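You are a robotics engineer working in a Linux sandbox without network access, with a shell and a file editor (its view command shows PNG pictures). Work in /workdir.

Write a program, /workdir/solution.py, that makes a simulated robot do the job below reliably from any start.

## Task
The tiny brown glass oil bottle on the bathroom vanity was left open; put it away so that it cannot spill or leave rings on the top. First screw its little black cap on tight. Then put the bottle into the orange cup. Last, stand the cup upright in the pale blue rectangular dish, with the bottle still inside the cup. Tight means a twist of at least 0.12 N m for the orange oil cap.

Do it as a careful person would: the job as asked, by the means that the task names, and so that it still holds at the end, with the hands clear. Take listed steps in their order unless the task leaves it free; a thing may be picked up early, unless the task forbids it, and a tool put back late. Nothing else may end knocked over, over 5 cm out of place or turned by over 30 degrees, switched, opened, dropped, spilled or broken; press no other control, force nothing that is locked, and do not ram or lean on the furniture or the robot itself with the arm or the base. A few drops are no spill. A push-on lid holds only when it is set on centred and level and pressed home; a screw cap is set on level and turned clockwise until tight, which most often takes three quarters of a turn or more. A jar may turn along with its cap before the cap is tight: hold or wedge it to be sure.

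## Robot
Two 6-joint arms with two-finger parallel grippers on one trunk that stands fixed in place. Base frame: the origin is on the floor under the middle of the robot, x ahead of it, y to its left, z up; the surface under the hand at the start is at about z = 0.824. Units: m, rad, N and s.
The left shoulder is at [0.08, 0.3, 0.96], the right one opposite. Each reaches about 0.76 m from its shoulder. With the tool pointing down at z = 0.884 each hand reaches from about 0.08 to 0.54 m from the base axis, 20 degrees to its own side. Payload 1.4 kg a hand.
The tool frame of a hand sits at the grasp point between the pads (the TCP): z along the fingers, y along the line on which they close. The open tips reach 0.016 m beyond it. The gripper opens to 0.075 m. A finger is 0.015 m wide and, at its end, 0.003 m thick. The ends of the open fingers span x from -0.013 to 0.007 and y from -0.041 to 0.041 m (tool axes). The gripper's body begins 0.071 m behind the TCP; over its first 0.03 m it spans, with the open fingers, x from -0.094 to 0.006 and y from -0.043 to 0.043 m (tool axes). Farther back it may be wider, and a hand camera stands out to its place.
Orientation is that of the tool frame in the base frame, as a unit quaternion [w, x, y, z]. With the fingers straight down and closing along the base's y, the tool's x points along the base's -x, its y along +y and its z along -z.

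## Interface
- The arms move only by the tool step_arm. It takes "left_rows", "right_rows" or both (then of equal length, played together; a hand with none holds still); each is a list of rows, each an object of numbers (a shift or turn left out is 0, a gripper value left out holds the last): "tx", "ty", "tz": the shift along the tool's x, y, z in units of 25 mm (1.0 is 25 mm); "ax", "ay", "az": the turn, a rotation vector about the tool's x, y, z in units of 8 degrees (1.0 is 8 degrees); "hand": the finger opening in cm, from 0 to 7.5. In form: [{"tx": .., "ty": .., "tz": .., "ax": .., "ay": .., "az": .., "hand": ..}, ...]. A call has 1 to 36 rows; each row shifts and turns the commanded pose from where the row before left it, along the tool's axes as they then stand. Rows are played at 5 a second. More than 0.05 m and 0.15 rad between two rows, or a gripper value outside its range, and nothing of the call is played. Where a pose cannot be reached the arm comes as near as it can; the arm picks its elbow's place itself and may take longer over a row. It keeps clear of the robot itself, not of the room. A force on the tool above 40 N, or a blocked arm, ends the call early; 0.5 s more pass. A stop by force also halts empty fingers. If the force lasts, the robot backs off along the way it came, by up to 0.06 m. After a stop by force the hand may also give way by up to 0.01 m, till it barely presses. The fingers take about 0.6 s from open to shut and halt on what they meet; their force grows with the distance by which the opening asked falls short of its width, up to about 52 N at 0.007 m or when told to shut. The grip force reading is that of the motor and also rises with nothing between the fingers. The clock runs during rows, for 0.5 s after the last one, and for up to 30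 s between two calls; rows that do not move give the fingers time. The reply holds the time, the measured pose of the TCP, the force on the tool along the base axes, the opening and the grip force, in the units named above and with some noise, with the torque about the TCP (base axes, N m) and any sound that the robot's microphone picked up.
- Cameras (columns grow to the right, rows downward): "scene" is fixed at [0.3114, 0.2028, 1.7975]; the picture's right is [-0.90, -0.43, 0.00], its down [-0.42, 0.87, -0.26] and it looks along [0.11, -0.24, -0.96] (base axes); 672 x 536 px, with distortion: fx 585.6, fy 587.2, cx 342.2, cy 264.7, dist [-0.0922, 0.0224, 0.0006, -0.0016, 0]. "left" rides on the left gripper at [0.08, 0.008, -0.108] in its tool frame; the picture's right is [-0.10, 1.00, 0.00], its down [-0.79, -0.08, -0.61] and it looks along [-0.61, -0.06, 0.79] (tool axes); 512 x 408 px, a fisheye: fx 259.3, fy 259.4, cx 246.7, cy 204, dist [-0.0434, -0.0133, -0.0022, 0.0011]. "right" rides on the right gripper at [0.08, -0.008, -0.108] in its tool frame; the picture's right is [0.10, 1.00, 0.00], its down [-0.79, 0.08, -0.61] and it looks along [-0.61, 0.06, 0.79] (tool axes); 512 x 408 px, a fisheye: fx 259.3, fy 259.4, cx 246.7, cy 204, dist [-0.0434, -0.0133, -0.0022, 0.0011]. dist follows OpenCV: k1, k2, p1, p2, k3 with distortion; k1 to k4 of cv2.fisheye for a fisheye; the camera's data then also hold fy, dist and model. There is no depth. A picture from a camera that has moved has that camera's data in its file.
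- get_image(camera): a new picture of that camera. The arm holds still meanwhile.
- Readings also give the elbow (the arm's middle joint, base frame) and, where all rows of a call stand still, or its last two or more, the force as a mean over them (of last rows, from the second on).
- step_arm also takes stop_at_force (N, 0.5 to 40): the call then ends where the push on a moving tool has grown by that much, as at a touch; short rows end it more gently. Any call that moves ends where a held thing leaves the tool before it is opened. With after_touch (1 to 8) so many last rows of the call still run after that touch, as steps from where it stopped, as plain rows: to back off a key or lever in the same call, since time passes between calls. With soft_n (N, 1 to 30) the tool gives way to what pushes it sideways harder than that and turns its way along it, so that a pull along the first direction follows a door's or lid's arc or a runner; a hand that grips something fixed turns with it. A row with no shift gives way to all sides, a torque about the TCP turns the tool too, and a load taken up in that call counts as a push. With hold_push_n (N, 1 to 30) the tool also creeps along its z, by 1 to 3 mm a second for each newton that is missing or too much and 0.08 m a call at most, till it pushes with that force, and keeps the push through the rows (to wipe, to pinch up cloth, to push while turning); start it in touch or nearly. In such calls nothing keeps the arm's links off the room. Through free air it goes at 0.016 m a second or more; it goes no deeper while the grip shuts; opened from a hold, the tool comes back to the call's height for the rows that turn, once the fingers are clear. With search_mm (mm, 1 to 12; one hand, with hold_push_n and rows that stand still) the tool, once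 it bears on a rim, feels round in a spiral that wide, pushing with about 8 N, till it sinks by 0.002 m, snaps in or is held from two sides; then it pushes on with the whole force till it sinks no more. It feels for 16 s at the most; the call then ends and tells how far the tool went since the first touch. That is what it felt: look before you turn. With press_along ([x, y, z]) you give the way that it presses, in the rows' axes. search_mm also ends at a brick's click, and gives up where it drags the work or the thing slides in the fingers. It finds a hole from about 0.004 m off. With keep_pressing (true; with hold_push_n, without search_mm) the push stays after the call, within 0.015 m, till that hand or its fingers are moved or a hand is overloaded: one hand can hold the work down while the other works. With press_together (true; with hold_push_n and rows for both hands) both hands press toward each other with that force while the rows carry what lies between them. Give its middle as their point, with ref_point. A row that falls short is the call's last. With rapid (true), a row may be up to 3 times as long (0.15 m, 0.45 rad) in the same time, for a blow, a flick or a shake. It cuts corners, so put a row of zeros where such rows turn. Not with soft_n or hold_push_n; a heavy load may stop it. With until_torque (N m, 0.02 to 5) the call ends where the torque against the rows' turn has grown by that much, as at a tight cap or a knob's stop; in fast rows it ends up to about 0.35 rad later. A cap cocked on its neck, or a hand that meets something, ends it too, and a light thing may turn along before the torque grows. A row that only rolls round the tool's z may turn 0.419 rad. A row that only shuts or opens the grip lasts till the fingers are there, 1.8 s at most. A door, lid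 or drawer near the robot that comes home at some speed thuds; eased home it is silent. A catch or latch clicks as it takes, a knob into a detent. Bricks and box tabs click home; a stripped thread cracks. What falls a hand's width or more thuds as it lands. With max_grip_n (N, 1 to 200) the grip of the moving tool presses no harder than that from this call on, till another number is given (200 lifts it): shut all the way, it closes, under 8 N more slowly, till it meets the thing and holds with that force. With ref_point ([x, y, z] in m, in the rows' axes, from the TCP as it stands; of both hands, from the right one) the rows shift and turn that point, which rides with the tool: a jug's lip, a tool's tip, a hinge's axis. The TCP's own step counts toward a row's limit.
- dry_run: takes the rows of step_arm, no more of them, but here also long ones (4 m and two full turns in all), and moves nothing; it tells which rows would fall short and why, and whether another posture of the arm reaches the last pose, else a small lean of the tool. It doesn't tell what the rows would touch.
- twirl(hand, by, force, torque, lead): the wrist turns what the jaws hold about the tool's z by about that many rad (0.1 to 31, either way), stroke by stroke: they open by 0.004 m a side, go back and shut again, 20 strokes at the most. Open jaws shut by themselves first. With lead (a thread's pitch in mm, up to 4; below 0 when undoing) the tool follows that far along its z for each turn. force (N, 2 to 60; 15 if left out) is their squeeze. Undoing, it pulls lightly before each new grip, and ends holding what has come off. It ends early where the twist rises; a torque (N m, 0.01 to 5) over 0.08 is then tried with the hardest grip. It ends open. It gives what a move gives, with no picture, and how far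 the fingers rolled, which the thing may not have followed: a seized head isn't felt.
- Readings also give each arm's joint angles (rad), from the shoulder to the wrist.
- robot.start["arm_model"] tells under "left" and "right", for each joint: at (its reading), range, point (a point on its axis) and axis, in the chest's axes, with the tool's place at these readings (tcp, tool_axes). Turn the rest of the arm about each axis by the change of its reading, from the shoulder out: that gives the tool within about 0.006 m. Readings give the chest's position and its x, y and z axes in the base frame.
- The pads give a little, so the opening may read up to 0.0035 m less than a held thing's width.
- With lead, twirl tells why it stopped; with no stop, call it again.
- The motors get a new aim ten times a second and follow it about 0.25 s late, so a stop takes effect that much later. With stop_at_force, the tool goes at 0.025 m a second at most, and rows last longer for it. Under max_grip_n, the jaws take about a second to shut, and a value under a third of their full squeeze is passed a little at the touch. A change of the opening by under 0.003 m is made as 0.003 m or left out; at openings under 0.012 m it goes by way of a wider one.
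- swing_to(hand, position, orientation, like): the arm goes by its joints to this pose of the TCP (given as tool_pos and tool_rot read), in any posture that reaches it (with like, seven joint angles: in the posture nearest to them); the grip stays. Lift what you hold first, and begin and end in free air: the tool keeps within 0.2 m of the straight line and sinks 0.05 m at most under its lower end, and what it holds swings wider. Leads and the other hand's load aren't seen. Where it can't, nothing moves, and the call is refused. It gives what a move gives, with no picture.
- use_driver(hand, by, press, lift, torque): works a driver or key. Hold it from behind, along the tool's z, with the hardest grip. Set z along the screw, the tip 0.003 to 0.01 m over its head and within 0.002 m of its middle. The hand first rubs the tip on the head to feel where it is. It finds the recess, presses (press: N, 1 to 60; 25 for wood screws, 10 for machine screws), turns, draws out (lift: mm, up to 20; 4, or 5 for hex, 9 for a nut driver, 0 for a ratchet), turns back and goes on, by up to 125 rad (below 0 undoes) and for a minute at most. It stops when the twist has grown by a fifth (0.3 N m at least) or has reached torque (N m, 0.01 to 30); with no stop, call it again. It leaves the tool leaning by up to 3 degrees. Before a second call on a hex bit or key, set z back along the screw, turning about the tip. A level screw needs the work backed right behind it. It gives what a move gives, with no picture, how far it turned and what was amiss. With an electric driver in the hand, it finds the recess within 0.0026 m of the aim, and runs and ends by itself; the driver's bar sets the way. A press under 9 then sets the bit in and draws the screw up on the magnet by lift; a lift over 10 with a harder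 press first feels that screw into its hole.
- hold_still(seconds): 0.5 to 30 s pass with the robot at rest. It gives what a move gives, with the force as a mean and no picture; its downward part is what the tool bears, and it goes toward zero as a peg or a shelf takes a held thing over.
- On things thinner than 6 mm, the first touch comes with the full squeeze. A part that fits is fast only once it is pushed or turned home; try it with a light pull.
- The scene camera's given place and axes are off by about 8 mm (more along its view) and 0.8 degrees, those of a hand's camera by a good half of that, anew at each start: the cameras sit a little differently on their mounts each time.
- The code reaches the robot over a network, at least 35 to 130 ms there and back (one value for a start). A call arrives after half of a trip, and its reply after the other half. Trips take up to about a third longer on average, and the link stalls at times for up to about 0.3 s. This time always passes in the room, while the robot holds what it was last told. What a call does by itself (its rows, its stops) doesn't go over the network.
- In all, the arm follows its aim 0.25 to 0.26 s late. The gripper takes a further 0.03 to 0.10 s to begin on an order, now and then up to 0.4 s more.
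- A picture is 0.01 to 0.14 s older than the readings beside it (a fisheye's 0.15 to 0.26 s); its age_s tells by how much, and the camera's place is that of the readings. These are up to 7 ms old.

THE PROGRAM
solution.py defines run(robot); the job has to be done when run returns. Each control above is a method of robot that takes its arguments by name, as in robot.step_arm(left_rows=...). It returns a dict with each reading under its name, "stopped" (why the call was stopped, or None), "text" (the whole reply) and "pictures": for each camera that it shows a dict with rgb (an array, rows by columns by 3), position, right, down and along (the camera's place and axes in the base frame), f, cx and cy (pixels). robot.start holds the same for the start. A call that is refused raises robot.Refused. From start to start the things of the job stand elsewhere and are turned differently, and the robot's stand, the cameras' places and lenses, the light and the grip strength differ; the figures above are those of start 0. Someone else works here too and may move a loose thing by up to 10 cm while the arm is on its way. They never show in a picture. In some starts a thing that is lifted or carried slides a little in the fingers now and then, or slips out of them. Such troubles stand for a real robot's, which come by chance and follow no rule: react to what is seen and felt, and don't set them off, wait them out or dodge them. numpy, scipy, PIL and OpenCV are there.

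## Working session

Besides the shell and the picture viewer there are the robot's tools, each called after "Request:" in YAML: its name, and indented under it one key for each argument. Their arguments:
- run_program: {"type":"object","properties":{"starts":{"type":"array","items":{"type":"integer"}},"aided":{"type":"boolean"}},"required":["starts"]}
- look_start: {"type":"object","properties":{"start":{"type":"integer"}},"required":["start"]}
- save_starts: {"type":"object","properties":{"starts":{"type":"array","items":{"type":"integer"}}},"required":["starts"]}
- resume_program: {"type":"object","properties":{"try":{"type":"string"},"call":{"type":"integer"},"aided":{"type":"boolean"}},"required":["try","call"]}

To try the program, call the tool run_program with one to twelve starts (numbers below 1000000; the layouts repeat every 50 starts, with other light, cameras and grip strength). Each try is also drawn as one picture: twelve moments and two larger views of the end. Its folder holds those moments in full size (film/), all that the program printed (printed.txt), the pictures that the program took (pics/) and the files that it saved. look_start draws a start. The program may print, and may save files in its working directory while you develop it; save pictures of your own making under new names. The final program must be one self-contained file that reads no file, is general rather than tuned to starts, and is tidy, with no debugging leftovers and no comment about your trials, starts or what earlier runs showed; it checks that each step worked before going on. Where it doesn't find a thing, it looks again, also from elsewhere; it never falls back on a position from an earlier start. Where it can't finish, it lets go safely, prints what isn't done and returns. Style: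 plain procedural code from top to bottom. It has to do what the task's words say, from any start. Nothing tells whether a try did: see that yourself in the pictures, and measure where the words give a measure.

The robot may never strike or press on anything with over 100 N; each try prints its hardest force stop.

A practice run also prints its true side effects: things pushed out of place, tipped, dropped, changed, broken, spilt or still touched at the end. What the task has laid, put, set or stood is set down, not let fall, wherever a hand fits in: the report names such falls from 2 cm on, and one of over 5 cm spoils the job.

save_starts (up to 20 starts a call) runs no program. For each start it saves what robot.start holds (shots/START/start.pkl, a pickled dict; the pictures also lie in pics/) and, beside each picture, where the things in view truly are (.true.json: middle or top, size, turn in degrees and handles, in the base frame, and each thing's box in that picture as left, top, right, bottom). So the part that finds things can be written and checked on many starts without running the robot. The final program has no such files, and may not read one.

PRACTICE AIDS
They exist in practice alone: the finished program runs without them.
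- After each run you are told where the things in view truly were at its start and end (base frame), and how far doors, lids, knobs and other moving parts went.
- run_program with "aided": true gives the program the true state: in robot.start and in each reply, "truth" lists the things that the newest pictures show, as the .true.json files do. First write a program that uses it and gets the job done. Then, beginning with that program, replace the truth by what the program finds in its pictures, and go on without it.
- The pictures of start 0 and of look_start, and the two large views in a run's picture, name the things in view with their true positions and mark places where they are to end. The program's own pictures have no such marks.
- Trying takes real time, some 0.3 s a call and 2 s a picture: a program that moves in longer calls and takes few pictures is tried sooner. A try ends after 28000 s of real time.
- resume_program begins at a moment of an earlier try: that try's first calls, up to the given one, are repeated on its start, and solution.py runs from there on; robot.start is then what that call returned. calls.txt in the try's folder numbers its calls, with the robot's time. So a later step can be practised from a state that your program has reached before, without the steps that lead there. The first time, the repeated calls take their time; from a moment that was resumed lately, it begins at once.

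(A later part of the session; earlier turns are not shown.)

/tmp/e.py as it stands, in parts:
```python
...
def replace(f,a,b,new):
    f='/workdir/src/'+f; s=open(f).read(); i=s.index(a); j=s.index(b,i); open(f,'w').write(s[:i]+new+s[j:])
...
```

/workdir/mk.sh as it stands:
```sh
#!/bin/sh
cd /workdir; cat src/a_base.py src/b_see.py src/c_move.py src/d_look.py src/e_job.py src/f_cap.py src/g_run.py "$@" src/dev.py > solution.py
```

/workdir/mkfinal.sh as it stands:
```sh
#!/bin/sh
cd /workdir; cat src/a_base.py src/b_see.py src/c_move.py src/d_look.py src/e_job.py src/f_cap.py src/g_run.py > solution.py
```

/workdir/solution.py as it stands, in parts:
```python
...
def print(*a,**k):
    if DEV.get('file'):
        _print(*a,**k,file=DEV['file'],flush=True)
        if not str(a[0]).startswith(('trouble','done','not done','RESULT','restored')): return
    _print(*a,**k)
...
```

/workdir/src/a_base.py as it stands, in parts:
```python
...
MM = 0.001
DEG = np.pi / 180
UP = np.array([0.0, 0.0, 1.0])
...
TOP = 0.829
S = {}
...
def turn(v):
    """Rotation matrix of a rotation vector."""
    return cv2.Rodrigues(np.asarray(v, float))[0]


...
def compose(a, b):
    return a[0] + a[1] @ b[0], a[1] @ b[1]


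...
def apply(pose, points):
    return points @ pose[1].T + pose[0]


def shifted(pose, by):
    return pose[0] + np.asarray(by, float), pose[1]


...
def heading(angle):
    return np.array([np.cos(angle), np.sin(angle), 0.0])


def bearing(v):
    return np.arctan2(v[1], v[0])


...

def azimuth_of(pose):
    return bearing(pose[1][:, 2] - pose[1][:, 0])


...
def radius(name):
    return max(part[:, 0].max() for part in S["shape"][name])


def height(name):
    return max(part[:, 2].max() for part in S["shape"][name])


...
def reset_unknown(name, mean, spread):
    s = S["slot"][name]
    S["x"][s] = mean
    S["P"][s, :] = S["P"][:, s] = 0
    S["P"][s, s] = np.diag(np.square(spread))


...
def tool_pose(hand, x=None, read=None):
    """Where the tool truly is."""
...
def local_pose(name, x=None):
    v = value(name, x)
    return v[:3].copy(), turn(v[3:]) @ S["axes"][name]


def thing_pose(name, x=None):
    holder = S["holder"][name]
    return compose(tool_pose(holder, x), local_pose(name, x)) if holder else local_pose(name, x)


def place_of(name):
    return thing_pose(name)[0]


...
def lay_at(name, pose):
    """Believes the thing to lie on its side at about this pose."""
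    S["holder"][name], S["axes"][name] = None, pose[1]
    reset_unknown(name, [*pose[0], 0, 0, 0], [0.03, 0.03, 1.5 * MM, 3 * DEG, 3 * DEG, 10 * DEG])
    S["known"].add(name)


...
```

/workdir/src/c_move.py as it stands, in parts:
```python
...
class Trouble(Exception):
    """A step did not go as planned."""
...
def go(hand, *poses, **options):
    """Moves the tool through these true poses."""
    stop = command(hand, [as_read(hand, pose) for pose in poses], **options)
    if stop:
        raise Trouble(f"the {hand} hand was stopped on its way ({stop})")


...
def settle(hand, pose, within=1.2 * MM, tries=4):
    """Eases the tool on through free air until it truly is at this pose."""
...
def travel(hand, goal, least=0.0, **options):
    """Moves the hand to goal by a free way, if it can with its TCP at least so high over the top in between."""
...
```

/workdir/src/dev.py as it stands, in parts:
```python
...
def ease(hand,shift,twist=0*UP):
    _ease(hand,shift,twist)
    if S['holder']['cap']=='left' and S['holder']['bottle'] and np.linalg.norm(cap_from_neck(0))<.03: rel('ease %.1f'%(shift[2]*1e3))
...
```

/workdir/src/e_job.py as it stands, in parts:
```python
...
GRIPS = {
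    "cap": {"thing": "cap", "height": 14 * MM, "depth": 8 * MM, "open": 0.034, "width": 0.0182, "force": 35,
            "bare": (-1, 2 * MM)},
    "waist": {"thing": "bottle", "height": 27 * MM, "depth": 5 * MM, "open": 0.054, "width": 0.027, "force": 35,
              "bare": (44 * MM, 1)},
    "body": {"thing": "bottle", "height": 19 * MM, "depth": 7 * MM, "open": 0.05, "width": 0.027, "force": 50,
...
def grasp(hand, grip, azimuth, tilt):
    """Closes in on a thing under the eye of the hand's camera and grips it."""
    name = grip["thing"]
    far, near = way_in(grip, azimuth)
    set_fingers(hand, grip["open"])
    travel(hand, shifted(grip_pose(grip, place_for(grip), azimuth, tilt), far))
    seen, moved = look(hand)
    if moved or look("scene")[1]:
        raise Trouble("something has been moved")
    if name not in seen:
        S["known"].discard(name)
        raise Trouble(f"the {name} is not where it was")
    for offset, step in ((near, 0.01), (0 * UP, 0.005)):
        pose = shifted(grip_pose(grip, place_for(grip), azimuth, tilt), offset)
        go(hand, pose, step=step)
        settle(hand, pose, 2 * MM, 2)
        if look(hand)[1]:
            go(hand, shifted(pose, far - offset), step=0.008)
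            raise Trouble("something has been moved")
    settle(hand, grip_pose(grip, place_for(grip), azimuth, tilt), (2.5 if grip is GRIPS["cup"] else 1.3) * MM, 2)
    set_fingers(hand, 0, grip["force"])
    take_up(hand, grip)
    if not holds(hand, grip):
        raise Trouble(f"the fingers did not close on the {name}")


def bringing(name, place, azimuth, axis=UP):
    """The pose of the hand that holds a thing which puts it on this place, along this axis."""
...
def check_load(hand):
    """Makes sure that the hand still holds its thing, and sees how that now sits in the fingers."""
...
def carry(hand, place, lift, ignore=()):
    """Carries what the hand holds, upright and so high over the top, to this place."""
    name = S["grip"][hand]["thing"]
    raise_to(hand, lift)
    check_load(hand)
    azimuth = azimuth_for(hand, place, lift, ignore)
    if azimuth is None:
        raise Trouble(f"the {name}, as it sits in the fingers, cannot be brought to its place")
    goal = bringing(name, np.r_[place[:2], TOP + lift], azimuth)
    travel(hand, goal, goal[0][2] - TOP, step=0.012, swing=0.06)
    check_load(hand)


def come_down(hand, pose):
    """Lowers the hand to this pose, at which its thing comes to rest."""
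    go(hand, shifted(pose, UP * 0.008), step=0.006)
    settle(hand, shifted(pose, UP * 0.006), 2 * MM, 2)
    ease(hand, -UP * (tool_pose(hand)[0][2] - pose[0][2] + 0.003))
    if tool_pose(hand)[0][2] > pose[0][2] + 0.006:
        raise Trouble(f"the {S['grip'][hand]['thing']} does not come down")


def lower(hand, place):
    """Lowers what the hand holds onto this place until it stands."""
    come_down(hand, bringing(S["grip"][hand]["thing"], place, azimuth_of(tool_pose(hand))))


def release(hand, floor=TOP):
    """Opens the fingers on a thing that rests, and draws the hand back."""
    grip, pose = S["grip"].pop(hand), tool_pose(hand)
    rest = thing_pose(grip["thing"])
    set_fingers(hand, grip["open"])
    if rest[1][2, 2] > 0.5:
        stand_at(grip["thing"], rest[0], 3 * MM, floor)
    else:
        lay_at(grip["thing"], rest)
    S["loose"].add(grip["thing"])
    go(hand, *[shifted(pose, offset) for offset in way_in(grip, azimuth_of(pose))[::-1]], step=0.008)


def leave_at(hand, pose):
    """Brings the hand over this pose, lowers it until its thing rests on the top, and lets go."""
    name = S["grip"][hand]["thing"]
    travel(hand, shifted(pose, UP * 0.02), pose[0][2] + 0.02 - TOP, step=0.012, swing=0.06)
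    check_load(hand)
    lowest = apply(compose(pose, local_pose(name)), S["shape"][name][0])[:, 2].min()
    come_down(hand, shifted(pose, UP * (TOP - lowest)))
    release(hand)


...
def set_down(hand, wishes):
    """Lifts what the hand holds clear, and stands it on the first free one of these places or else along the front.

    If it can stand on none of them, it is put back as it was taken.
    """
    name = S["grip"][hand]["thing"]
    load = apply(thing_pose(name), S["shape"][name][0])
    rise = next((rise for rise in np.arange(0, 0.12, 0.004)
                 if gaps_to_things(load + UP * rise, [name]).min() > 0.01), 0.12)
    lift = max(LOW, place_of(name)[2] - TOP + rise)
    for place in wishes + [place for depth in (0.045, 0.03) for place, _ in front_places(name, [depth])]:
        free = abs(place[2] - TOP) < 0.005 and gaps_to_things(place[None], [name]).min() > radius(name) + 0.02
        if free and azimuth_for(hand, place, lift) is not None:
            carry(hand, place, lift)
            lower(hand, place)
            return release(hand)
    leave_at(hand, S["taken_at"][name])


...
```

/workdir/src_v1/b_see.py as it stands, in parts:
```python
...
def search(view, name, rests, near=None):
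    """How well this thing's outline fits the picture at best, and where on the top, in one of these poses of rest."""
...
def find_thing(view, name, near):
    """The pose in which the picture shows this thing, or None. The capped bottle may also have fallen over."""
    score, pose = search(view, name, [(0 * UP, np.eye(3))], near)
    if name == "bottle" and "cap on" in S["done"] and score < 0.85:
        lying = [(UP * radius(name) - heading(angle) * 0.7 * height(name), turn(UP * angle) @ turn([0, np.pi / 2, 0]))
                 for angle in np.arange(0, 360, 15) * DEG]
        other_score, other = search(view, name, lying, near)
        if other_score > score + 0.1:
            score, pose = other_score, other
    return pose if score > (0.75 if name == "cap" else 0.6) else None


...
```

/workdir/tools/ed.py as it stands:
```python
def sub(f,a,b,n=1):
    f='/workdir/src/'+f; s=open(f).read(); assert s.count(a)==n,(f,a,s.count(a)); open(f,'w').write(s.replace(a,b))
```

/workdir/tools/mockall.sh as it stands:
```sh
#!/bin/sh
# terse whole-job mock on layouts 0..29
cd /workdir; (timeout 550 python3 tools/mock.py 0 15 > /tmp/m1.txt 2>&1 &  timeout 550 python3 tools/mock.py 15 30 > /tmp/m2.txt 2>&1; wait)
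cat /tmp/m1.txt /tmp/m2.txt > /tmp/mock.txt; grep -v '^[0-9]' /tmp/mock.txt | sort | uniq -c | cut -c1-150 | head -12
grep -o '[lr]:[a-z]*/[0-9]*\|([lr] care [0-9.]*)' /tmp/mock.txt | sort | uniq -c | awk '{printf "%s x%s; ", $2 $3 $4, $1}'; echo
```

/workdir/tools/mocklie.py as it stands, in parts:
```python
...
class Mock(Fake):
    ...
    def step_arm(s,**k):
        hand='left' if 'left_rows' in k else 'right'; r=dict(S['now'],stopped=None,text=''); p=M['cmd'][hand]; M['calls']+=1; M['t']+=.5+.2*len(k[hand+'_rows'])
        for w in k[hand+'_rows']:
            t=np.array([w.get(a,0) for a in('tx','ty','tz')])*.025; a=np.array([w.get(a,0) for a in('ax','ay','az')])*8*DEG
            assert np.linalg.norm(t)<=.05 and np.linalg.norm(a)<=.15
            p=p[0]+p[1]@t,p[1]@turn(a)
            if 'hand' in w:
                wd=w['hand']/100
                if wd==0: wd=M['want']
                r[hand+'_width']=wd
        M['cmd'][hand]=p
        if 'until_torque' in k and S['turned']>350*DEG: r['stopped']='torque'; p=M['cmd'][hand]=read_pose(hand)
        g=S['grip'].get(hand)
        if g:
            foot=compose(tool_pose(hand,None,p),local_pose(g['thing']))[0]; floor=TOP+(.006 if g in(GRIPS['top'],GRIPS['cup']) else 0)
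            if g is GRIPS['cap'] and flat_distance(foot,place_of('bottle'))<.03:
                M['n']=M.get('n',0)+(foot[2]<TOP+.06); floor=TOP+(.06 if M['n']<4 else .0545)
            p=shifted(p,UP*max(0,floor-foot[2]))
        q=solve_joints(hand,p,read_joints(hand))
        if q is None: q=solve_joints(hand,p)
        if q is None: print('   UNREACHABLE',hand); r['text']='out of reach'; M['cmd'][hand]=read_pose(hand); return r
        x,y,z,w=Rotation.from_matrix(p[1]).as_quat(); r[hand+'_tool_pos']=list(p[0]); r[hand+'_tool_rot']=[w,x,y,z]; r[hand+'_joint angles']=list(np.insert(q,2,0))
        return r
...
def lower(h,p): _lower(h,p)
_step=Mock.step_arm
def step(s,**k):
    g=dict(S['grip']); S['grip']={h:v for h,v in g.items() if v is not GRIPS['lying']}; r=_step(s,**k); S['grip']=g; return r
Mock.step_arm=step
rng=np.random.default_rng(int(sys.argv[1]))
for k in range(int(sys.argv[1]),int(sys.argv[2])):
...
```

```bash
cd /workdir && grep -n "def lower" -A12 src_v1/e_job.py && python3 - <<'E'
import sys; sys.path.insert(0,'tools')
from ed import sub
sub('e_job.py','''def come_down(hand, pose):
    """Lowers the hand to this pose, at which its thing comes to rest."""
    go(hand, shifted(pose, UP * 0.008), step=0.006)
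    settle(hand, shifted(pose, UP * 0.006), 2 * MM, 2)
    ease(hand, -UP * (tool_pose(hand)[0][2] - pose[0][2] + 0.003))
    if tool_pose(hand)[0][2] > pose[0][2] + 0.006:
        raise Trouble(f"the {S['grip'][hand]['thing']} does not come down")


def lower(hand, place):
    """Lowers what the hand holds onto this place until it stands."""
    come_down(hand, bringing(S["grip"][hand]["thing"], place, azimuth_of(tool_pose(hand))))
''','''def lower(hand, place):
    """Lowers what the hand holds onto this place until it stands."""
    name = S["grip"][hand]["thing"]
    pose = bringing(name, place, azimuth_of(tool_pose(hand)))
    go(hand, shifted(pose, UP * 0.008), step=0.006)
    settle(hand, shifted(pose, UP * 0.006), 2 * MM, 2)
    ease(hand, -UP * (tool_pose(hand)[0][2] - pose[0][2] + 0.003))
    if tool_pose(hand)[0][2] > pose[0][2] + 0.006:
        raise Trouble(f"the {name} does not come down")


def touch_down(hand):
    """Lowers the hand step by step until its thing, however that sits in the fingers, rests on the top."""
    name = S["grip"][hand]["thing"]
    ease(hand, 0 * UP)
    for _ in range(20):
        level = tool_pose(hand)[0][2]
        ease(hand, -UP * 0.008)
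        if level - tool_pose(hand)[0][2] < 0.004:
            break
    if apply(thing_pose(name), S["shape"][name][0])[:, 2].min() > TOP + 0.025:
        raise Trouble(f"the {name} does not come down")
''')
sub('e_job.py','''    name = S["grip"][hand]["thing"]
    travel(hand, shifted(pose, UP * 0.02), pose[0][2] + 0.02 - TOP, step=0.012, swing=0.06)
    check_load(hand)
    lowest = apply(compose(pose, local_pose(name)), S["shape"][name][0])[:, 2].min()
    come_down(hand, shifted(pose, UP * (TOP - lowest)))
    release(hand)
''','''    travel(hand, shifted(pose, UP * 0.02), pose[0][2] + 0.02 - TOP, step=0.012, swing=0.06)
    check_load(hand)
    touch_down(hand)
    release(hand)
''')
sub('e_job.py','''            carry(hand, place, lift)
            lower(hand, place)
            return release(hand)
''','''            carry(hand, place, lift)
            touch_down(hand)
            return release(hand)
''')
sub('e_job.py','''    if name not in seen:
        S["known"].discard(name)
''','''    if name not in seen and grip is not GRIPS["lying"]:
        S["known"].discard(name)
''')
sub('a_base.py','''    S["holder"][name], S["axes"][name] = None, pose[1]
    reset_unknown(name, [*pose[0], 0, 0, 0], [0.03, 0.03, 1.5 * MM, 3 * DEG, 3 * DEG, 10 * DEG])
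''','''    S["holder"][name], S["axes"][name] = None, lying_axes(bearing(pose[1][:, 2]))
    reset_unknown(name, [*pose[0][:2], TOP + radius(name), 0, 0, 0], [0.03, 0.03, 0.5 * MM, DEG, DEG, 10 * DEG])
''')
sub('a_base.py','''def azimuth_of(pose):
''','''def lying_axes(direction):
    """The axes of a thing that lies on its side with its top this way."""
    return turn(UP * direction) @ turn([0, np.pi / 2, 0])


def azimuth_of(pose):
''')
sub('b_see.py','''        lying = [(UP * radius(name) - heading(angle) * 0.7 * height(name), turn(UP * angle) @ turn([0, np.pi / 2, 0]))
                 for angle in np.arange(0, 360, 15) * DEG]
        other_score, other = search(view, name, lying, near)
        if other_score > score + 0.1:
''','''        lying = [(UP * radius(name) - heading(angle) * 0.7 * height(name), lying_axes(angle))
                 for angle in np.arange(0, 360, 15) * DEG]
        other_score, other = search(view, name, lying, near)
        if other_score > max(score + 0.1, 0.72):
''')
E
grep -n "search scene bottle 24\|search left bottle 24\|search right bottle 24" runs/03[3-5]*/dev.txt runs/02[2-9]*/dev.txt runs/030*/dev.txt 2>/dev/null | awk '{print $1, $3, $(NF-1)}' | cut -c1-80 | awk '{print $2,$3}' | sort | uniq -c | awk '{printf "%s:%s x%s; ",$2,$3,$1}'
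```

```text
195:def lower(hand, place):
196-    """Lowers what the hand holds onto this place until it stands."""
197-    name, azimuth = S["grip"][hand]["thing"], azimuth_of(tool_pose(hand))
198-    go(hand, bringing(name, place + UP * 0.008, azimuth), step=0.006)
199-    settle(hand, bringing(name, place + UP * 0.006, azimuth), 2 * MM, 2)
200-    ease(hand, -UP * (place_of(name)[2] - place[2] + 0.003))
201-    if place_of(name)[2] > place[2] + 0.006:
202-        raise Trouble(f"the {name} does not come down")
203-
204-
205-def release(hand, floor=TOP):
206-    """Opens the fingers on a thing that stands, and draws the hand back."""
207-    grip, pose = S["grip"].pop(hand), tool_pose(hand)
right:0.56 x1; right:0.58 x1; right:0.67 x1; scene:0.44 x1; scene:0.53 x1; scene:0.77 x1; scene:0.86 x1; scene:0.87 x1; scene:0.88 x1; scene:0.91 x2; 
```

```bash
cd /workdir && python3 - <<'E'
import sys; sys.path.insert(0,'tools')
from ed import sub
sub('e_job.py','''    name = S["grip"][hand]["thing"]
    pose = bringing(name, place, azimuth_of(tool_pose(hand)))
    go(hand, shifted(pose, UP * 0.008), step=0.006)
    settle(hand, shifted(pose, UP * 0.006), 2 * MM, 2)
    ease(hand, -UP * (tool_pose(hand)[0][2] - pose[0][2] + 0.003))
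    if tool_pose(hand)[0][2] > pose[0][2] + 0.006:
''','''    name, azimuth = S["grip"][hand]["thing"], azimuth_of(tool_pose(hand))
    go(hand, bringing(name, place + UP * 0.008, azimuth), step=0.006)
    settle(hand, bringing(name, place + UP * 0.006, azimuth), 2 * MM, 2)
    ease(hand, -UP * (place_of(name)[2] - place[2] + 0.003))
    if place_of(name)[2] > place[2] + 0.006:
''')
s=open('tools/mocklie.py').read()
s=s.replace('''_step=Mock.step_arm
def step(s,**k):
    g=dict(S['grip']); S['grip']={h:v for h,v in g.items() if v is not GRIPS['lying']}; r=_step(s,**k); S['grip']=g; return r
Mock.step_arm=step
''','')
s=s.replace('''            p=shifted(p,UP*max(0,floor-foot[2]))
''','''            if g is GRIPS['lying']: foot=apply(compose(tool_pose(hand,None,p),local_pose(g['thing'])),S['shape']['bottle'][0]); foot=foot[foot[:,2].argmin()]
            p=shifted(p,UP*max(0,floor-foot[2]))
''')
open('tools/mocklie.py','w').write(s)
E
./mkfinal.sh; head -5 tools/plan0.py; (timeout 500 python3 tools/mocklie.py 0 15 > /tmp/l1.txt 2>&1 & timeout 500 python3 tools/mocklie.py 15 30 > /tmp/l2.txt 2>&1; wait); cat /tmp/l1.txt /tmp/l2.txt | cut -c1-170
```

```text
import pickle,sys,json,time
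exec(''.join(open('/workdir/src/'+f).read() for f in ('a_base.py','b_see.py','c_move.py','d_look.py','e_job.py','f_cap.py','g_run.py')))
np.set_printoptions(precision=1,suppress=True,linewidth=220)
TN={'orange oil cap':'cap','orange oil bottle':'bottle','orange cup':'cup','soap dish':'dish'}
class Fake:
0 [ 37. 130.] -> [ 41. 108.] dir 6 ok r:lying/3 [0] rel lean 7 0s
1 [ 58. 250.] -> [ 40. 244.] dir -23 ok l:cup/45 [0] rel lean 0 l:lying/10 [0] rel lean 14 1s
2 [ 58. 162.] -> [ 30. 164.] dir -49 there is no better place for the cup  1s
3 [ 49. 192.] -> [38. 86.] dir 152 ok l:lying/35 [0] rel lean 90 r:lying/10 [0] rel lean 14 2s
4 [ 53. 212.] -> [ 33. 193.] dir -1 there is no better place for the cup  28s
5 [ 69. 285.] -> [44. 70.] dir -126 ok r:lying/45 [0] rel lean 90 r:lying/-4 [0] rel lean 0 4s
6 [ 43. 152.] -> [ 43. 166.] dir -100 ok l:lying/3 [0] rel lean 7 0s
7 [ 65. 344.] -> [39. 86.] dir 129 ok l:lying/35 [91] rel lean 90 r:lying/10 [0] rel lean 14 3s
8 [ 39. 263.] -> [ 45. 168.] dir 122 ok l:lying/15 [0] rel lean 90 l:lying/-4 [23] rel lean 0 2s
9 [ 53. 140.] -> [ 43. 150.] dir -60 ok r:lying/-4 [0] rel lean 0 0s
10 [ 40. 156.] -> [ 43. 170.] dir 162 ok r:lying/15 [0] rel lean 90 r:lying/-4 [0] rel lean 0 1s
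11 [ 61. 175.] -> [ 43. 170.] dir 19 ok l:lying/15 [0] rel lean 90 r:lying/-4 [0] rel lean 0 1s
12 [ 34. 142.] -> [ 45. 169.] dir -151 ok l:lying/-4 [0] rel lean 0 0s
13 [ 53. 343.] -> [44. 90.] dir 159 ok r:cup/45 [0] rel lean 0 l:lying/25 [90] rel lean 90 r:lying/-4 [0] rel lean 0 7s
14 [ 70. 348.] -> [44. 90.] dir 166 ok r:cup/45 [0] rel lean 0 l:lying/35 [121v] rel lean 90 r:lying/-4 [0] rel lean 0 7s
15 [ 51. 155.] -> [ 40. 144.] dir -101 ok l:lying/10 (l care 0.8) [23] (l care 0.7) rel lean 14 1s
16 [ 67. 124.] -> [ 41. 128.] dir -40 ok r:lying/3 [0] rel lean 7 0s
17 [ 61. 182.] -> [ 53. 209.] dir -118 there is no better place for the cup  34s
18 [ 28. 179.] -> [ 45. 108.] dir 129 ok l:lying/15 [0] rel lean 90 l:lying/-4 [0] rel lean 0 2s
19 [ 37. 168.] -> [ 40. 145.] dir 14 ok l:lying/10 [0] rel lean 14 0s
20 [ 65. 141.] -> [ 43. 170.] dir -135 ok r:lying/15 [0] rel lean 90 r:lying/-4 [0] rel lean 0 1s
21 [ 50. 201.] -> [ 43. 211.] dir -52 ok l:lying/35 [0] rel lean 90 r:lying/-4 [0] rel lean 0 1s
22 [ 70. 230.] -> [ 40. 145.] dir 72 ok r:lying/35 [0] rel lean 90 l:lying/10 [0] rel lean 14 2s
23 [ 42. 137.] -> [ 43. 166.] dir -110 ok l:lying/3 [0] rel lean 7 0s
24 [ 28. 232.] -> [ 40. 204.] dir -1 ok l:lying/25 [0] rel lean 90 l:lying/10 [0] rel lean 14 1s
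25 [ 34. 218.] -> [39. 85.] dir 94 ok r:lying/45 [0] rel lean 90 l:lying/10 [0] rel lean 14 2s
26 [ 34. 183.] -> [38. 46.] dir 110 ok l:cup/45 [0] rel lean 0 l:lying/25 [0] rel lean 90 r:lying/10 [0] rel lean 14 11s
27 [ 26. 232.] -> [ 45. 249.] dir -138 ok l:lying/-4 [0] rel lean 0 0s
28 [ 46. 279.] -> [ 39. 151.] dir 74 ok r:lying/45 [0] rel lean 90 l:lying/10 [0] rel lean 14 4s
29 [ 47. 188.] -> [ 43. 211.] dir -159 ok r:lying/15 [0] rel lean 90 r:lying/-4 [0] rel lean 0 1s
```

```bash
cd /workdir && tools/mockall.sh; (timeout 280 python3 tools/mockrand.py 0 8 stop > /tmp/r1.txt 2>&1 & timeout 280 python3 tools/mockrand.py 8 16 stop > /tmp/r2.txt 2>&1; wait); cat /tmp/r1.txt /tmp/r2.txt | cut -c1-150 | tail -50
```

```text
     30 done: the capped bottle stands in the cup, and the cup in the dish
(lcare0.7) x4; (lcare0.8) x4; l:cap/30 x1; l:cap/40 x18; l:cap/45 x2; l:cap/50 x1; l:cap/55 x8; l:cup/45 x14; l:cup/50 x2; l:cup/55 x1; l:top/25 x2; l:top/30 x13; l:top/35 x11; l:top/40 x4; l:waist/40 x2; r:body/88 x30; r:cup/45 x13; r:cup/50 x4; r:waist/40 x12; 
0 OK 1 v[313. -51.] b[ 16. 182.] c[ 53. 295.] d[203.  63.] r:body/88 l:cap/40 <stop in tighten_cap grip_cap go> r:body/88 l:top/35 r:cup/50 {'trouble:
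1 OK 1 v[330. -95.] b[ 30. 148.] c[ 30. 301.] d[145.  79.] r:body/88 l:cap/45 <stop in tighten_cap grip_cap go> (l care 0.7) r:body/88 (l care 0.7) (l
2 OK 1 v[313. -51.] b[  8. 111.] c[ 60. 319.] d[175.  34.] r:body/88 l:cap/50 <stop in tighten_cap grip_cap go> r:body/88 l:top/40 l:cup/45 {'trouble:
3 OK 1 v[290. -52.] b[ 86. 122.] c[ 34. 291.] d[213.  43.] r:waist/40 r:body/88 l:cap/40 <stop in tighten_cap go> l:top/25 r:cup/45 {'trouble: the lef
4 OK 1 v[ 294. -162.] b[ 28. 131.] c[ 50. 307.] d[108.  63.] r:waist/40 r:body/88 l:cap/40 <stop in put_cap_on seat_cap feel_rim settle ease_to ease> 
5 OK 1 v[291. -65.] b[ 59. 102.] c[ 44. 288.] d[136.  37.] r:body/88 l:cap/40 <stop in put_cap_on seat_cap hook_on settle ease_to ease> r:body/88 l:ca
6 OK 1 v[289. -67.] b[ 23. 139.] c[ 37. 352.] d[221.  77.] r:body/88 l:cap/55 <stop in tighten_cap grip_cap go> r:body/88 l:top/35 l:cup/50 {'trouble:
7 OK 1 v[304. -65.] b[ 69. 204.] c[ 31. 275.] d[194.  62.] r:waist/40 r:body/88 <stop in put_cap_on hold_bottle grasp grasp travel go> r:body/88 l:cap
8 OK 1 v[ 294. -162.] b[ 35. 227.] c[ 35. 352.] d[203.  65.] r:waist/40 r:body/88 l:cap/45 <stop in tighten_cap grip_cap go> (l care 0.7) r:body/88 (l
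9 OK 1 v[296. -83.] b[ 36. 177.] c[ 45. 277.] d[209.  62.] r:body/88 l:cap/40 l:top/30 <stop in put_bottle_in_cup bring_bottle_into_cup release go> l:
10 OK 1 v[284. -52.] b[42. 91.] c[ 26. 361.] d[206.  40.] l:cup/45 r:waist/40 r:body/88 l:cap/40 <stop in tighten_cap go> l:top/30 l:cup/45 {'trouble:
11 OK 1 v[361. -59.] b[ 51. 201.] c[ 22. 309.] d[196.  32.] r:waist/40 r:body/88 l:cap/55 (l care 0.7) l:top/40 <stop in put_bottle_in_cup bring_bottl
12 OK 1 v[291. -66.] b[103.  94.] c[ 31. 330.] d[212.  36.] r:waist/40 r:body/88 l:cap/40 <stop in tighten_cap grip_cap go> r:body/88 (l care 0.7) l:t
13 OK 1 v[367. -65.] b[ 34. 149.] c[ 30. 367.] d[217.  32.] l:cup/45 r:body/88 <stop in put_cap_on hold_bottle grasp grasp go> r:body/88 l:cap/55 (l c
14 OK 3 v[361. -59.] b[60. 86.] c[ 31. 362.] d[207.  35.] l:cup/45 r:waist/40 r:body/88 l:cap/55 <stop in tighten_cap grip_cap go> (l care 0.7) r:body
15 OK 1 v[304. -62.] b[ 87. 176.] c[ 57. 350.] d[214.  52.] r:waist/40 r:body/88 l:cap/55 <stop in put_cap_on seat_cap hook_on ease_to ease> r:body/88
```

```bash
cd /workdir && ./mkfinal.sh && cp solution.py final_v2_candidate.py && ./mk.sh exp/x11.py && python3 -c "import ast;ast.parse(open('solution.py').read())"
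```

```text
(no output)
```

Request:
resume_program:
  try: "033_start42"
  call: 207
  aided: true

```text
start 42: the program ran to its end; ended at 1889 s after 668 calls; force stops 0; side effects: none; picture: runs/036_start42/film.png
truly, at the start (base frame, m): orange oil bottle middle [0.435, -0.06, 0.858], turned 51.0 degrees; orange cup middle [0.507, 0.028, 0.872], turned 114.0 degrees; soap dish middle [0.471, -0.235, 0.839], turned 119.0 degrees; curling iron middle [0.508, -0.426, 0.843], turned -45.0 degrees; hair dryer cord middle [0.432, -0.472, 0.927]; coil hair tie middle [0.401, -0.465, 0.974], turned 35.0 degrees; curling iron clamp middle [0.542, -0.46, 0.861], turned to -0.0 degrees (shut 0.0, open 20.0); curling iron cord middle [0.525, -0.377, 0.719]; water spray trigger middle [0.607, -0.345, 0.96], turned to -0.0 degrees (shut 0.0, open 22.0); glass ring dish middle [0.453, -0.516, 0.985], turned -45.0 degrees; fuchsia lipstick middle [0.378, -0.52, 0.995], turned -45.0 degrees; water spray bottle middle [0.636, -0.362, 0.917], turned -120.0 degrees; fuchsia lipstick cap middle [0.378, -0.52, 1.02], turned -45.0 degrees; coil hair tie middle [0.393, -0.566, 0.974], turned -5.0 degrees; orange oil cap middle [0.643, 0.134, 0.837], turned -45.0 degrees; toilet flush lever middle [0.439, -0.553, 0.728], turned to -0.0 degrees (shut 0.0, open 32.0)
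truly, at the end (base frame, m): orange oil bottle middle [0.48, -0.241, 0.867], turned -47.0 degrees; orange cup middle [0.475, -0.233, 0.877], turned 102.0 degrees; soap dish middle [0.471, -0.235, 0.839], turned 119.0 degrees; coil hair tie middle [0.401, -0.465, 0.974], turned 35.0 degrees; orange oil cap middle [0.48, -0.241, 0.896], turned 116.0 degrees; curling iron switch middle [0.465, -0.383, 0.866], slid to 0.0 (shut 0.0, open 0.012); hair dryer cord middle [0.432, -0.472, 0.927]; fuchsia lipstick middle [0.378, -0.52, 0.995], turned -45.0 degrees; fuchsia lipstick cap middle [0.378, -0.52, 1.02], turned -45.0 degrees; glass ring dish middle [0.453, -0.516, 0.985], turned -45.0 degrees; coil hair tie middle [0.393, -0.566, 0.974], turned -5.0 degrees; curling iron middle [0.508, -0.426, 0.843], turned -45.0 degrees; curling iron clamp middle [0.542, -0.46, 0.861], turned to -0.0 degrees (shut 0.0, open 20.0); water spray trigger middle [0.607, -0.345, 0.96], turned to -0.0 degrees (shut 0.0, open 22.0); black claw clip middle [0.444, -0.606, 0.989], turned -30.0 degrees; perfume bottle middle [0.442, -0.491, 1.247], turned -135.0 degrees
truly, parts that move: curling iron clamp turns from 0 (shut) to 20 (open) degrees: -0 at the start, -0 to -0 on the way, -0 at the end; water spray trigger turns from 0 (shut) to 22 (open) degrees: -0 at the start, -0 to -0 on the way, -0 at the end; toilet flush lever turns from 0 (shut) to 32 (open) degrees: -0 at the start, -0 to -0 on the way, -0 at the end; curling iron switch slides from 0 (shut) to 12 (open) mm: 0 at the start, 0 to 0 on the way, 0 at the end; sink stopper slides from 0 (shut) to 6 (open) mm: 0 at the start, 0 to 0 on the way, 0 at the end; beard wash pump slides from 0 (shut) to 14 (open) mm: -0 at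 the start, -0 to -0 on the way, -0 at the end; cold sink handle turns from 0 (shut) to 70 (open) degrees: 0 at the start, 0 to 0 on the way, 0 at the end; hot sink handle turns from 0 (shut) to 70 (open) degrees: 0 at the start, 0 to 0 on the way, 0 at the end
RESULT natural from ([0.453, -0.002, 0.842], 90) to ([0.453, -0.042, 0.858], 0) t 591
RESULT 0 from ([0.445, -0.081, 0.842], 90) to ([0.453, -0.04, 0.858], 0) t 849
RESULT 1 from ([0.448, -0.073, 0.842], 90) to ([0.468, -0.025, 0.858], 0) t 1082
RESULT 2 from ([0.438, -0.082, 0.842], 90) to ([0.427, -0.086, 0.858], 0) t 1292
RESULT 3 from ([0.435, -0.065, 0.842], 90) to ([0.469, -0.025, 0.858], 0) t 1540
RESULT 4 from ([0.454, -0.04, 0.842], 90) to ([0.455, -0.041, 0.858], 0) t 1752
done
```

```bash
cd /workdir && ls runs | tail -4 && ./mkfinal.sh && wc solution.py && awk 'length>120{print FILENAME": "FNR": "length}' solution.py; python3 - <<'E'
import ast,re
s=open('/workdir/solution.py').read(); t=ast.parse(s)
names=[n.name for n in t.body if isinstance(n,(ast.FunctionDef,ast.ClassDef))]+[x.id for n in t.body if isinstance(n,ast.Assign) for x in n.targets if isinstance(x,ast.Name)]
print('unused:',[n for n in names if len(re.findall(r'\b'+n+r'\b',s))<2])
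print('dups:',[n for n in set(names) if names.count(n)>1])
print([l for l in s.split('\n') if re.search(r'open\(|pickle|truth|trial|debug|print\(',l)])
E
python3 -m pyflakes solution.py 2>&1 | head; ls runs | sed 's/.*start//' | sort -n | uniq | tr '\n' ' '; echo; ls shots | sort -n | tr '\n' ' '; grep -c . runs/036_start42/dev.txt; grep '!!\|trouble' runs/036_start42/dev.txt | cut -c1-160 | head
```

```text
033_start48
033_start49
035_start42
036_start42
 1910 10630 83234 solution.py
unused: []
dups: []
['            print("trouble while letting go:", trouble)', '            print("done: the capped bottle stands in the cup, and the cup in the dish")', '            print("trouble:", trouble)', '    print("not done:", ", ".join(result for result in STEPS if result not in S["done"]))']
python3.13: No module named pyflakes
0 1 2 3 4 5 6 7 8 9 10 11 12 13 14 30 31 32 33 34 35 36 37 38 39 40 41 42 43 44 45 46 47 48 49 50 51 52 53 54 55 56 57 58 62 63 64 65 66 67 68 69 70 71 72 73 74 75 76 77 78 79 106 108 162 163 214 
0 1 2 3 4 5 6 7 8 9 10 11 12 13 14 15 16 17 18 19 20 21 22 23 24 25 26 27 28 29 42 100 101 102 103 104 105 106 107 108 109 110 111 112 113 114 115 116 117 118 119 120 121 122 123 124 125 126 127 128 129 150 151 152 153 154 155 156 157 158 159 160 161 162 163 164 165 166 167 168 169 170 171 172 173 174 175 176 177 178 179 200 201 202 203 204 205 206 207 208 209 210 211 212 213 214 215 216 217 218 219 435
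```

View /workdir/runs/036_start42/film.png

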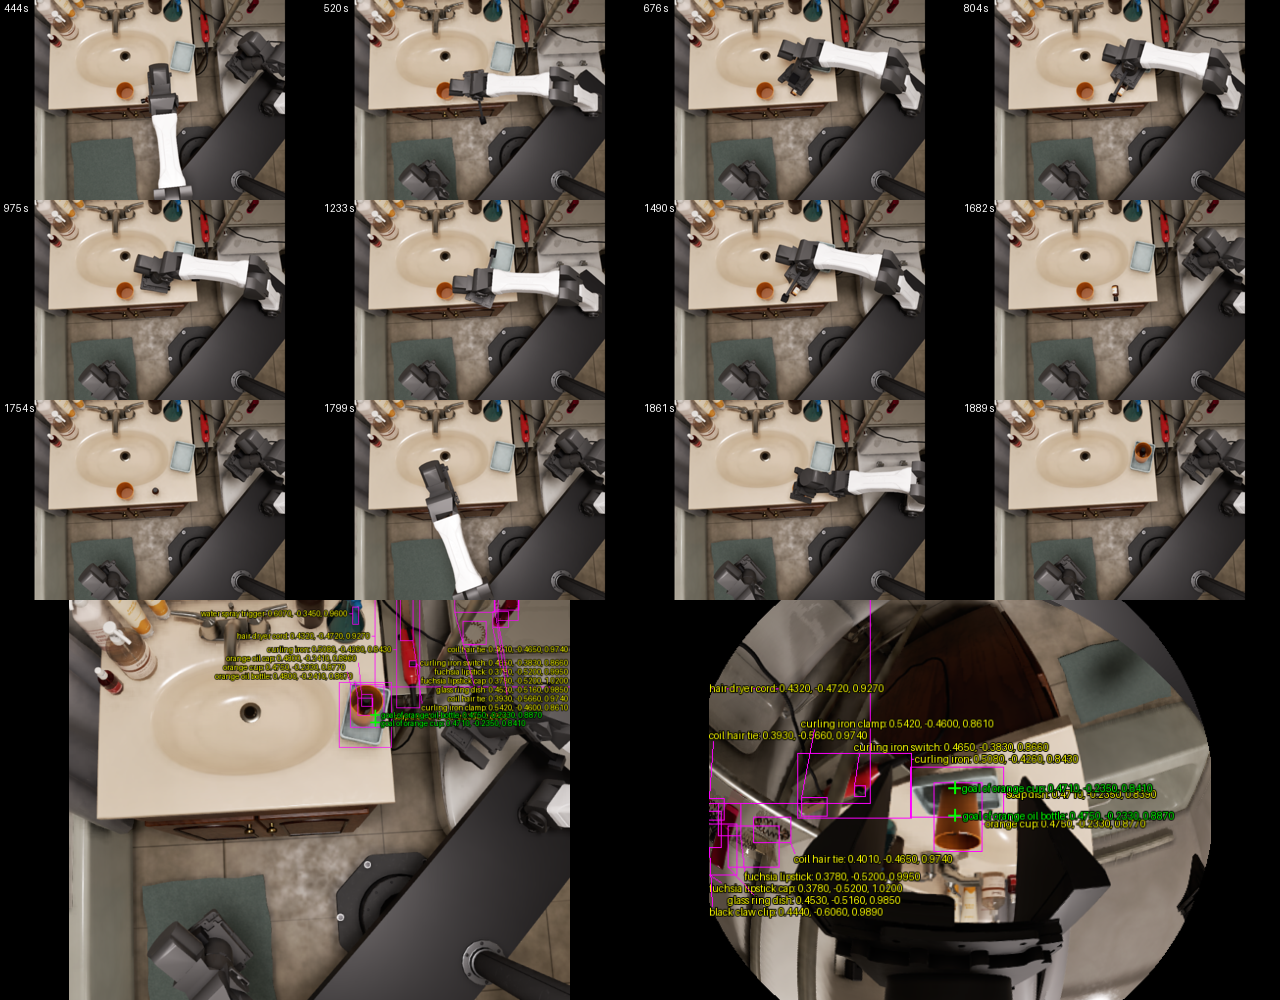

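```bash
cd /workdir && cp solution.py final_v2.py && rm -f final_v2_candidate.py && python3 - <<'E'
import numpy as np
r=np.random.default_rng()
lay=r.permutation(50)
st=[int(l+50*r.integers(20,19000)) for l in lay]
open('/workdir/starts_v2.txt','w').write(repr(st))
print(st[:12], [s%50 for s in st[:12]])
E
```

```text
[341998, 715411, 594715, 109491, 630739, 721342, 187397, 571125, 926121, 170999, 882531, 829793] [48, 11, 15, 41, 39, 42, 47, 25, 21, 49, 31, 43]
```

Request:
run_program:
  starts: [341998,715411,594715,109491,630739,721342,187397,571125,926121,170999,882531,829793]
  aided: false

```text
start 341998: the program ran to its end; ended at 428 s after 214 calls; force stops 0; side effects: none; picture: runs/037_start341998/film.png
truly, at the start (base frame, m): orange oil bottle middle [0.479, 0.066, 0.858], turned -180.0 degrees; orange cup middle [0.576, 0.167, 0.872], turned 35.0 degrees; soap dish middle [0.458, -0.132, 0.839], turned -38.0 degrees; curling iron middle [0.508, -0.355, 0.843], turned -45.0 degrees; hair dryer cord middle [0.432, -0.401, 0.927]; coil hair tie middle [0.401, -0.394, 0.974], turned 35.0 degrees; curling iron clamp middle [0.542, -0.389, 0.861], turned to -0.0 degrees (shut 0.0, open 20.0); curling iron cord middle [0.525, -0.306, 0.719]; water spray trigger middle [0.607, -0.275, 0.96], turned to -0.0 degrees (shut 0.0, open 22.0); fuchsia lipstick middle [0.378, -0.449, 0.995], turned -45.0 degrees; glass ring dish middle [0.453, -0.445, 0.985], turned -45.0 degrees; water spray bottle middle [0.636, -0.291, 0.917], turned -120.0 degrees; orange oil cap middle [0.643, 0.205, 0.837], turned -45.0 degrees; fuchsia lipstick cap middle [0.378, -0.449, 1.02], turned -45.0 degrees; coil hair tie middle [0.393, -0.495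, 0.974], turned -5.0 degrees; toilet flush lever middle [0.439, -0.482, 0.728], turned to -0.0 degrees (shut 0.0, open 32.0)
truly, at the end (base frame, m): orange oil bottle middle [0.465, -0.143, 0.867], turned 160.0 degrees; orange cup middle [0.464, -0.141, 0.877], turned 3.0 degrees; soap dish middle [0.458, -0.132, 0.839], turned -38.0 degrees; coil hair tie middle [0.401, -0.394, 0.974], turned 35.0 degrees; fuchsia lipstick middle [0.378, -0.449, 0.995], turned -45.0 degrees; fuchsia lipstick cap middle [0.378, -0.449, 1.02], turned -45.0 degrees; hair dryer cord middle [0.432, -0.401, 0.927]; coil hair tie middle [0.393, -0.495, 0.974], turned -5.0 degrees; curling iron switch middle [0.465, -0.312, 0.866], slid to 0.0 (shut 0.0, open 0.012); glass ring dish middle [0.453, -0.445, 0.985], turned -45.0 degrees; orange oil cap middle [0.465, -0.143, 0.896], turned -91.0 degrees; curling iron middle [0.508, -0.355, 0.843], turned -45.0 degrees; black claw clip middle [0.444, -0.535, 0.989], turned -30.0 degrees; hair dryer switch middle [0.2, -0.615, 1.021], slid to 0.0 (shut 0.0, open 0.018); black claw clip jaw middle [0.433, -0.554, 0.985], turned to -0.0 degrees (shut 0.0, open 45.0); coil hair tie middle [0.503, -0.503, 0.974], turned -45.0 degrees
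truly, parts that move: curling iron clamp turns from 0 (shut) to 20 (open) degrees: -0 at the start, -0 to -0 on the way, -0 at the end; water spray trigger turns from 0 (shut) to 22 (open) degrees: -0 at the start, -0 to -0 on the way, -0 at the end; toilet flush lever turns from 0 (shut) to 32 (open) degrees: -0 at the start, -0 to -0 on the way, -0 at the end; black claw clip jaw turns from 0 (shut) to 45 (open) degrees: -0 at the start, -0 to -0 on the way, -0 at the end; curling iron switch slides from 0 (shut) to 12 (open) mm: 0 at the start, 0 to 0 on the way, 0 at the end; sink stopper slides from 0 (shut) to 6 (open) mm: 0 at the start, 0 to 0 on the way, 0 at the end; cold sink handle turns from 0 (shut) to 70 (open) degrees: 0 at the start, 0 to 0 on the way, 0 at the end; beard wash pump slides from 0 (shut) to 14 (open) mm: -0 at the start, -0 to -0 on the way, -0 at the end
done: the capped bottle stands in the cup, and the cup in the dish

start 715411: the program ran to its end; ended at 592 s after 300 calls; force stops 0; side effects: none; picture: runs/037_start715411/film.png
truly, at the start (base frame, m): orange oil bottle middle [0.462, 0.076, 0.858], turned 173.0 degrees; orange cup middle [0.573, 0.165, 0.872], turned 149.0 degrees; soap dish middle [0.495, -0.17, 0.839], turned -45.0 degrees; curling iron middle [0.508, -0.355, 0.843], turned -45.0 degrees; hair dryer cord middle [0.432, -0.401, 0.927]; coil hair tie middle [0.401, -0.394, 0.974], turned 35.0 degrees; curling iron clamp middle [0.542, -0.389, 0.861], turned to -0.0 degrees (shut 0.0, open 20.0); curling iron cord middle [0.525, -0.306, 0.719]; water spray trigger middle [0.607, -0.275, 0.96], turned to -0.0 degrees (shut 0.0, open 22.0); fuchsia lipstick middle [0.378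, -0.449, 0.995], turned -45.0 degrees; glass ring dish middle [0.453, -0.445, 0.985], turned -45.0 degrees; water spray bottle middle [0.636, -0.291, 0.917], turned -120.0 degrees; fuchsia lipstick cap middle [0.378, -0.449, 1.02], turned -45.0 degrees; orange oil cap middle [0.643, 0.205, 0.837], turned -45.0 degrees; toilet flush lever middle [0.439, -0.482, 0.728], turned to -0.0 degrees (shut 0.0, open 32.0); coil hair tie middle [0.503, -0.503, 0.974], turned -45.0 degrees
truly, at the end (base frame, m): orange oil bottle middle [0.498, -0.175, 0.867], turned 12.0 degrees; orange cup middle [0.496, -0.172, 0.877], turned 112.0 degrees; soap dish middle [0.495, -0.17, 0.839], turned -45.0 degrees; coil hair tie middle [0.401, -0.394, 0.974], turned 35.0 degrees; fuchsia lipstick middle [0.378, -0.449, 0.995], turned -45.0 degrees; fuchsia lipstick cap middle [0.378, -0.449, 1.02], turned -45.0 degrees; hair dryer cord middle [0.432, -0.401, 0.927]; coil hair tie middle [0.393, -0.495, 0.974], turned -5.0 degrees; curling iron switch middle [0.465, -0.312, 0.866], slid to 0.0 (shut 0.0, open 0.012); glass ring dish middle [0.453, -0.445, 0.985], turned -45.0 degrees; orange oil cap middle [0.498, -0.175, 0.896], turned 141.0 degrees; curling iron middle [0.508, -0.355, 0.843], turned -45.0 degrees; black claw clip middle [0.444, -0.535, 0.989], turned -30.0 degrees; black claw clip jaw middle [0.433, -0.554, 0.985], turned to -0.0 degrees (shut 0.0, open 45.0); hair dryer switch middle [0.2, -0.615, 1.021], slid to 0.0 (shut 0.0, open 0.018); coil hair tie middle [0.503, -0.503, 0.974], turned -45.0 degrees
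truly, parts that move: curling iron clamp turns from 0 (shut) to 20 (open) degrees: -0 at the start, -0 to -0 on the way, -0 at the end; water spray trigger turns from 0 (shut) to 22 (open) degrees: -0 at the start, -0 to -0 on the way, -0 at the end; toilet flush lever turns from 0 (shut) to 32 (open) degrees: -0 at the start, -0 to -0 on the way, -0 at the end; curling iron switch slides from 0 (shut) to 12 (open) mm: 0 at the start, 0 to 0 on the way, 0 at the end; sink stopper slides from 0 (shut) to 6 (open) mm: 0 at the start, 0 to 0 on the way, 0 at the end; black claw clip jaw turns from 0 (shut) to 45 (open) degrees: -0 at the start, -0 to -0 on the way, -0 at the end; cold sink handle turns from 0 (shut) to 70 (open) degrees: 0 at the start, 0 to 0 on the way, 0 at the end; beard wash pump slides from 0 (shut) to 14 (open) mm: -0 at the start, -0 to -0 on the way, -0 at the end
trouble: the left hand was stopped on its way (stopped in row 6 (left hand): the held thing left the tool; the commanded pose is now the measured one)
done: the capped bottle stands in the cup, and the cup in the dish

start 594715: the program ran to its end; ended at 419 s after 221 calls; force stops 0; side effects: none; picture: runs/037_start594715/film.png
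truly, at the start (base frame, m): orange oil bottle middle [0.409, -0.007, 0.858], turned 116.0 degrees; orange cup middle [0.493, 0.093, 0.872], turned -37.0 degrees; soap dish middle [0.441, -0.137, 0.839], turned 129.0 degrees; curling iron middle [0.508, -0.355, 0.843], turned -45.0 degrees; hair dryer cord middle [0.432, -0.401, 0.927]; coil hair tie middle [0.401, -0.394, 0.974], turned 35.0 degrees; curling iron clamp middle [0.542, -0.389, 0.861], turned to -0.0 degrees (shut 0.0, open 20.0); curling iron cord middle [0.525, -0.306, 0.719]; water spray trigger middle [0.607, -0.275, 0.96], turned to -0.0 degrees (shut 0.0, open 22.0); fuchsia lipstick middle [0.378, -0.449, 0.995], turned -45.0 degrees; glass ring dish middle [0.453, -0.445, 0.985], turned -45.0 degrees; water spray bottle middle [0.636, -0.291, 0.917], turned -120.0 degrees; fuchsia lipstick cap middle [0.378, -0.449, 1.02], turned -45.0 degrees; orange oil cap middle [0.643, 0.205, 0.837], turned -45.0 degrees; coil hair tie middle [0.393, -0.495, 0.974], turned -5.0 degrees; toilet flush lever middle [0.439, -0.482, 0.728], turned to -0.0 degrees (shut 0.0, open 32.0)
truly, at the end (base frame, m): orange oil bottle middle [0.449, -0.145, 0.867], turned 105.0 degrees; orange cup middle [0.446, -0.143, 0.877], turned -57.0 degrees; soap dish middle [0.441, -0.137, 0.839], turned 129.0 degrees; coil hair tie middle [0.401, -0.394, 0.974], turned 35.0 degrees; fuchsia lipstick middle [0.378, -0.449, 0.995], turned -45.0 degrees; fuchsia lipstick cap middle [0.378, -0.449, 1.02], turned -45.0 degrees; hair dryer cord middle [0.432, -0.401, 0.927]; coil hair tie middle [0.393, -0.495, 0.974], turned -5.0 degrees; curling iron switch middle [0.465, -0.312, 0.866], slid to 0.0 (shut 0.0, open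 0.012); glass ring dish middle [0.453, -0.445, 0.985], turned -45.0 degrees; orange oil cap middle [0.449, -0.145, 0.896], turned -140.0 degrees; curling iron middle [0.508, -0.355, 0.843], turned -45.0 degrees; black claw clip middle [0.444, -0.535, 0.989], turned -30.0 degrees; black claw clip jaw middle [0.433, -0.554, 0.985], turned to -0.0 degrees (shut 0.0, open 45.0); coil hair tie middle [0.503, -0.503, 0.974], turned -45.0 degrees; curling iron clamp middle [0.542, -0.389, 0.861], turned to -0.0 degrees (shut 0.0, open 20.0)
truly, parts that move: curling iron clamp turns from 0 (shut) to 20 (open) degrees: -0 at the start, -0 to -0 on the way, -0 at the end; water spray trigger turns from 0 (shut) to 22 (open) degrees: -0 at the start, -0 to -0 on the way, -0 at the end; toilet flush lever turns from 0 (shut) to 32 (open) degrees: -0 at the start, -0 to -0 on the way, -0 at the end; curling iron switch slides from 0 (shut) to 12 (open) mm: 0 at the start, 0 to 0 on the way, 0 at the end; black claw clip jaw turns from 0 (shut) to 45 (open) degrees: -0 at the start, -0 to -0 on the way, -0 at the end; sink stopper slides from 0 (shut) to 6 (open) mm: 0 at the start, 0 to 0 on the way, 0 at the end; beard wash pump slides from 0 (shut) to 14 (open) mm: -0 at the start, -0 to -0 on the way, -0 at the end; cold sink handle turns from 0 (shut) to 70 (open) degrees: 0 at the start, 0 to 0 on the way, 0 at the end
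done: the capped bottle stands in the cup, and the cup in the dish

start 109491: the program ran to its end; ended at 594 s after 306 calls; force stops 0; side effects: none; picture: runs/037_start109491/film.png
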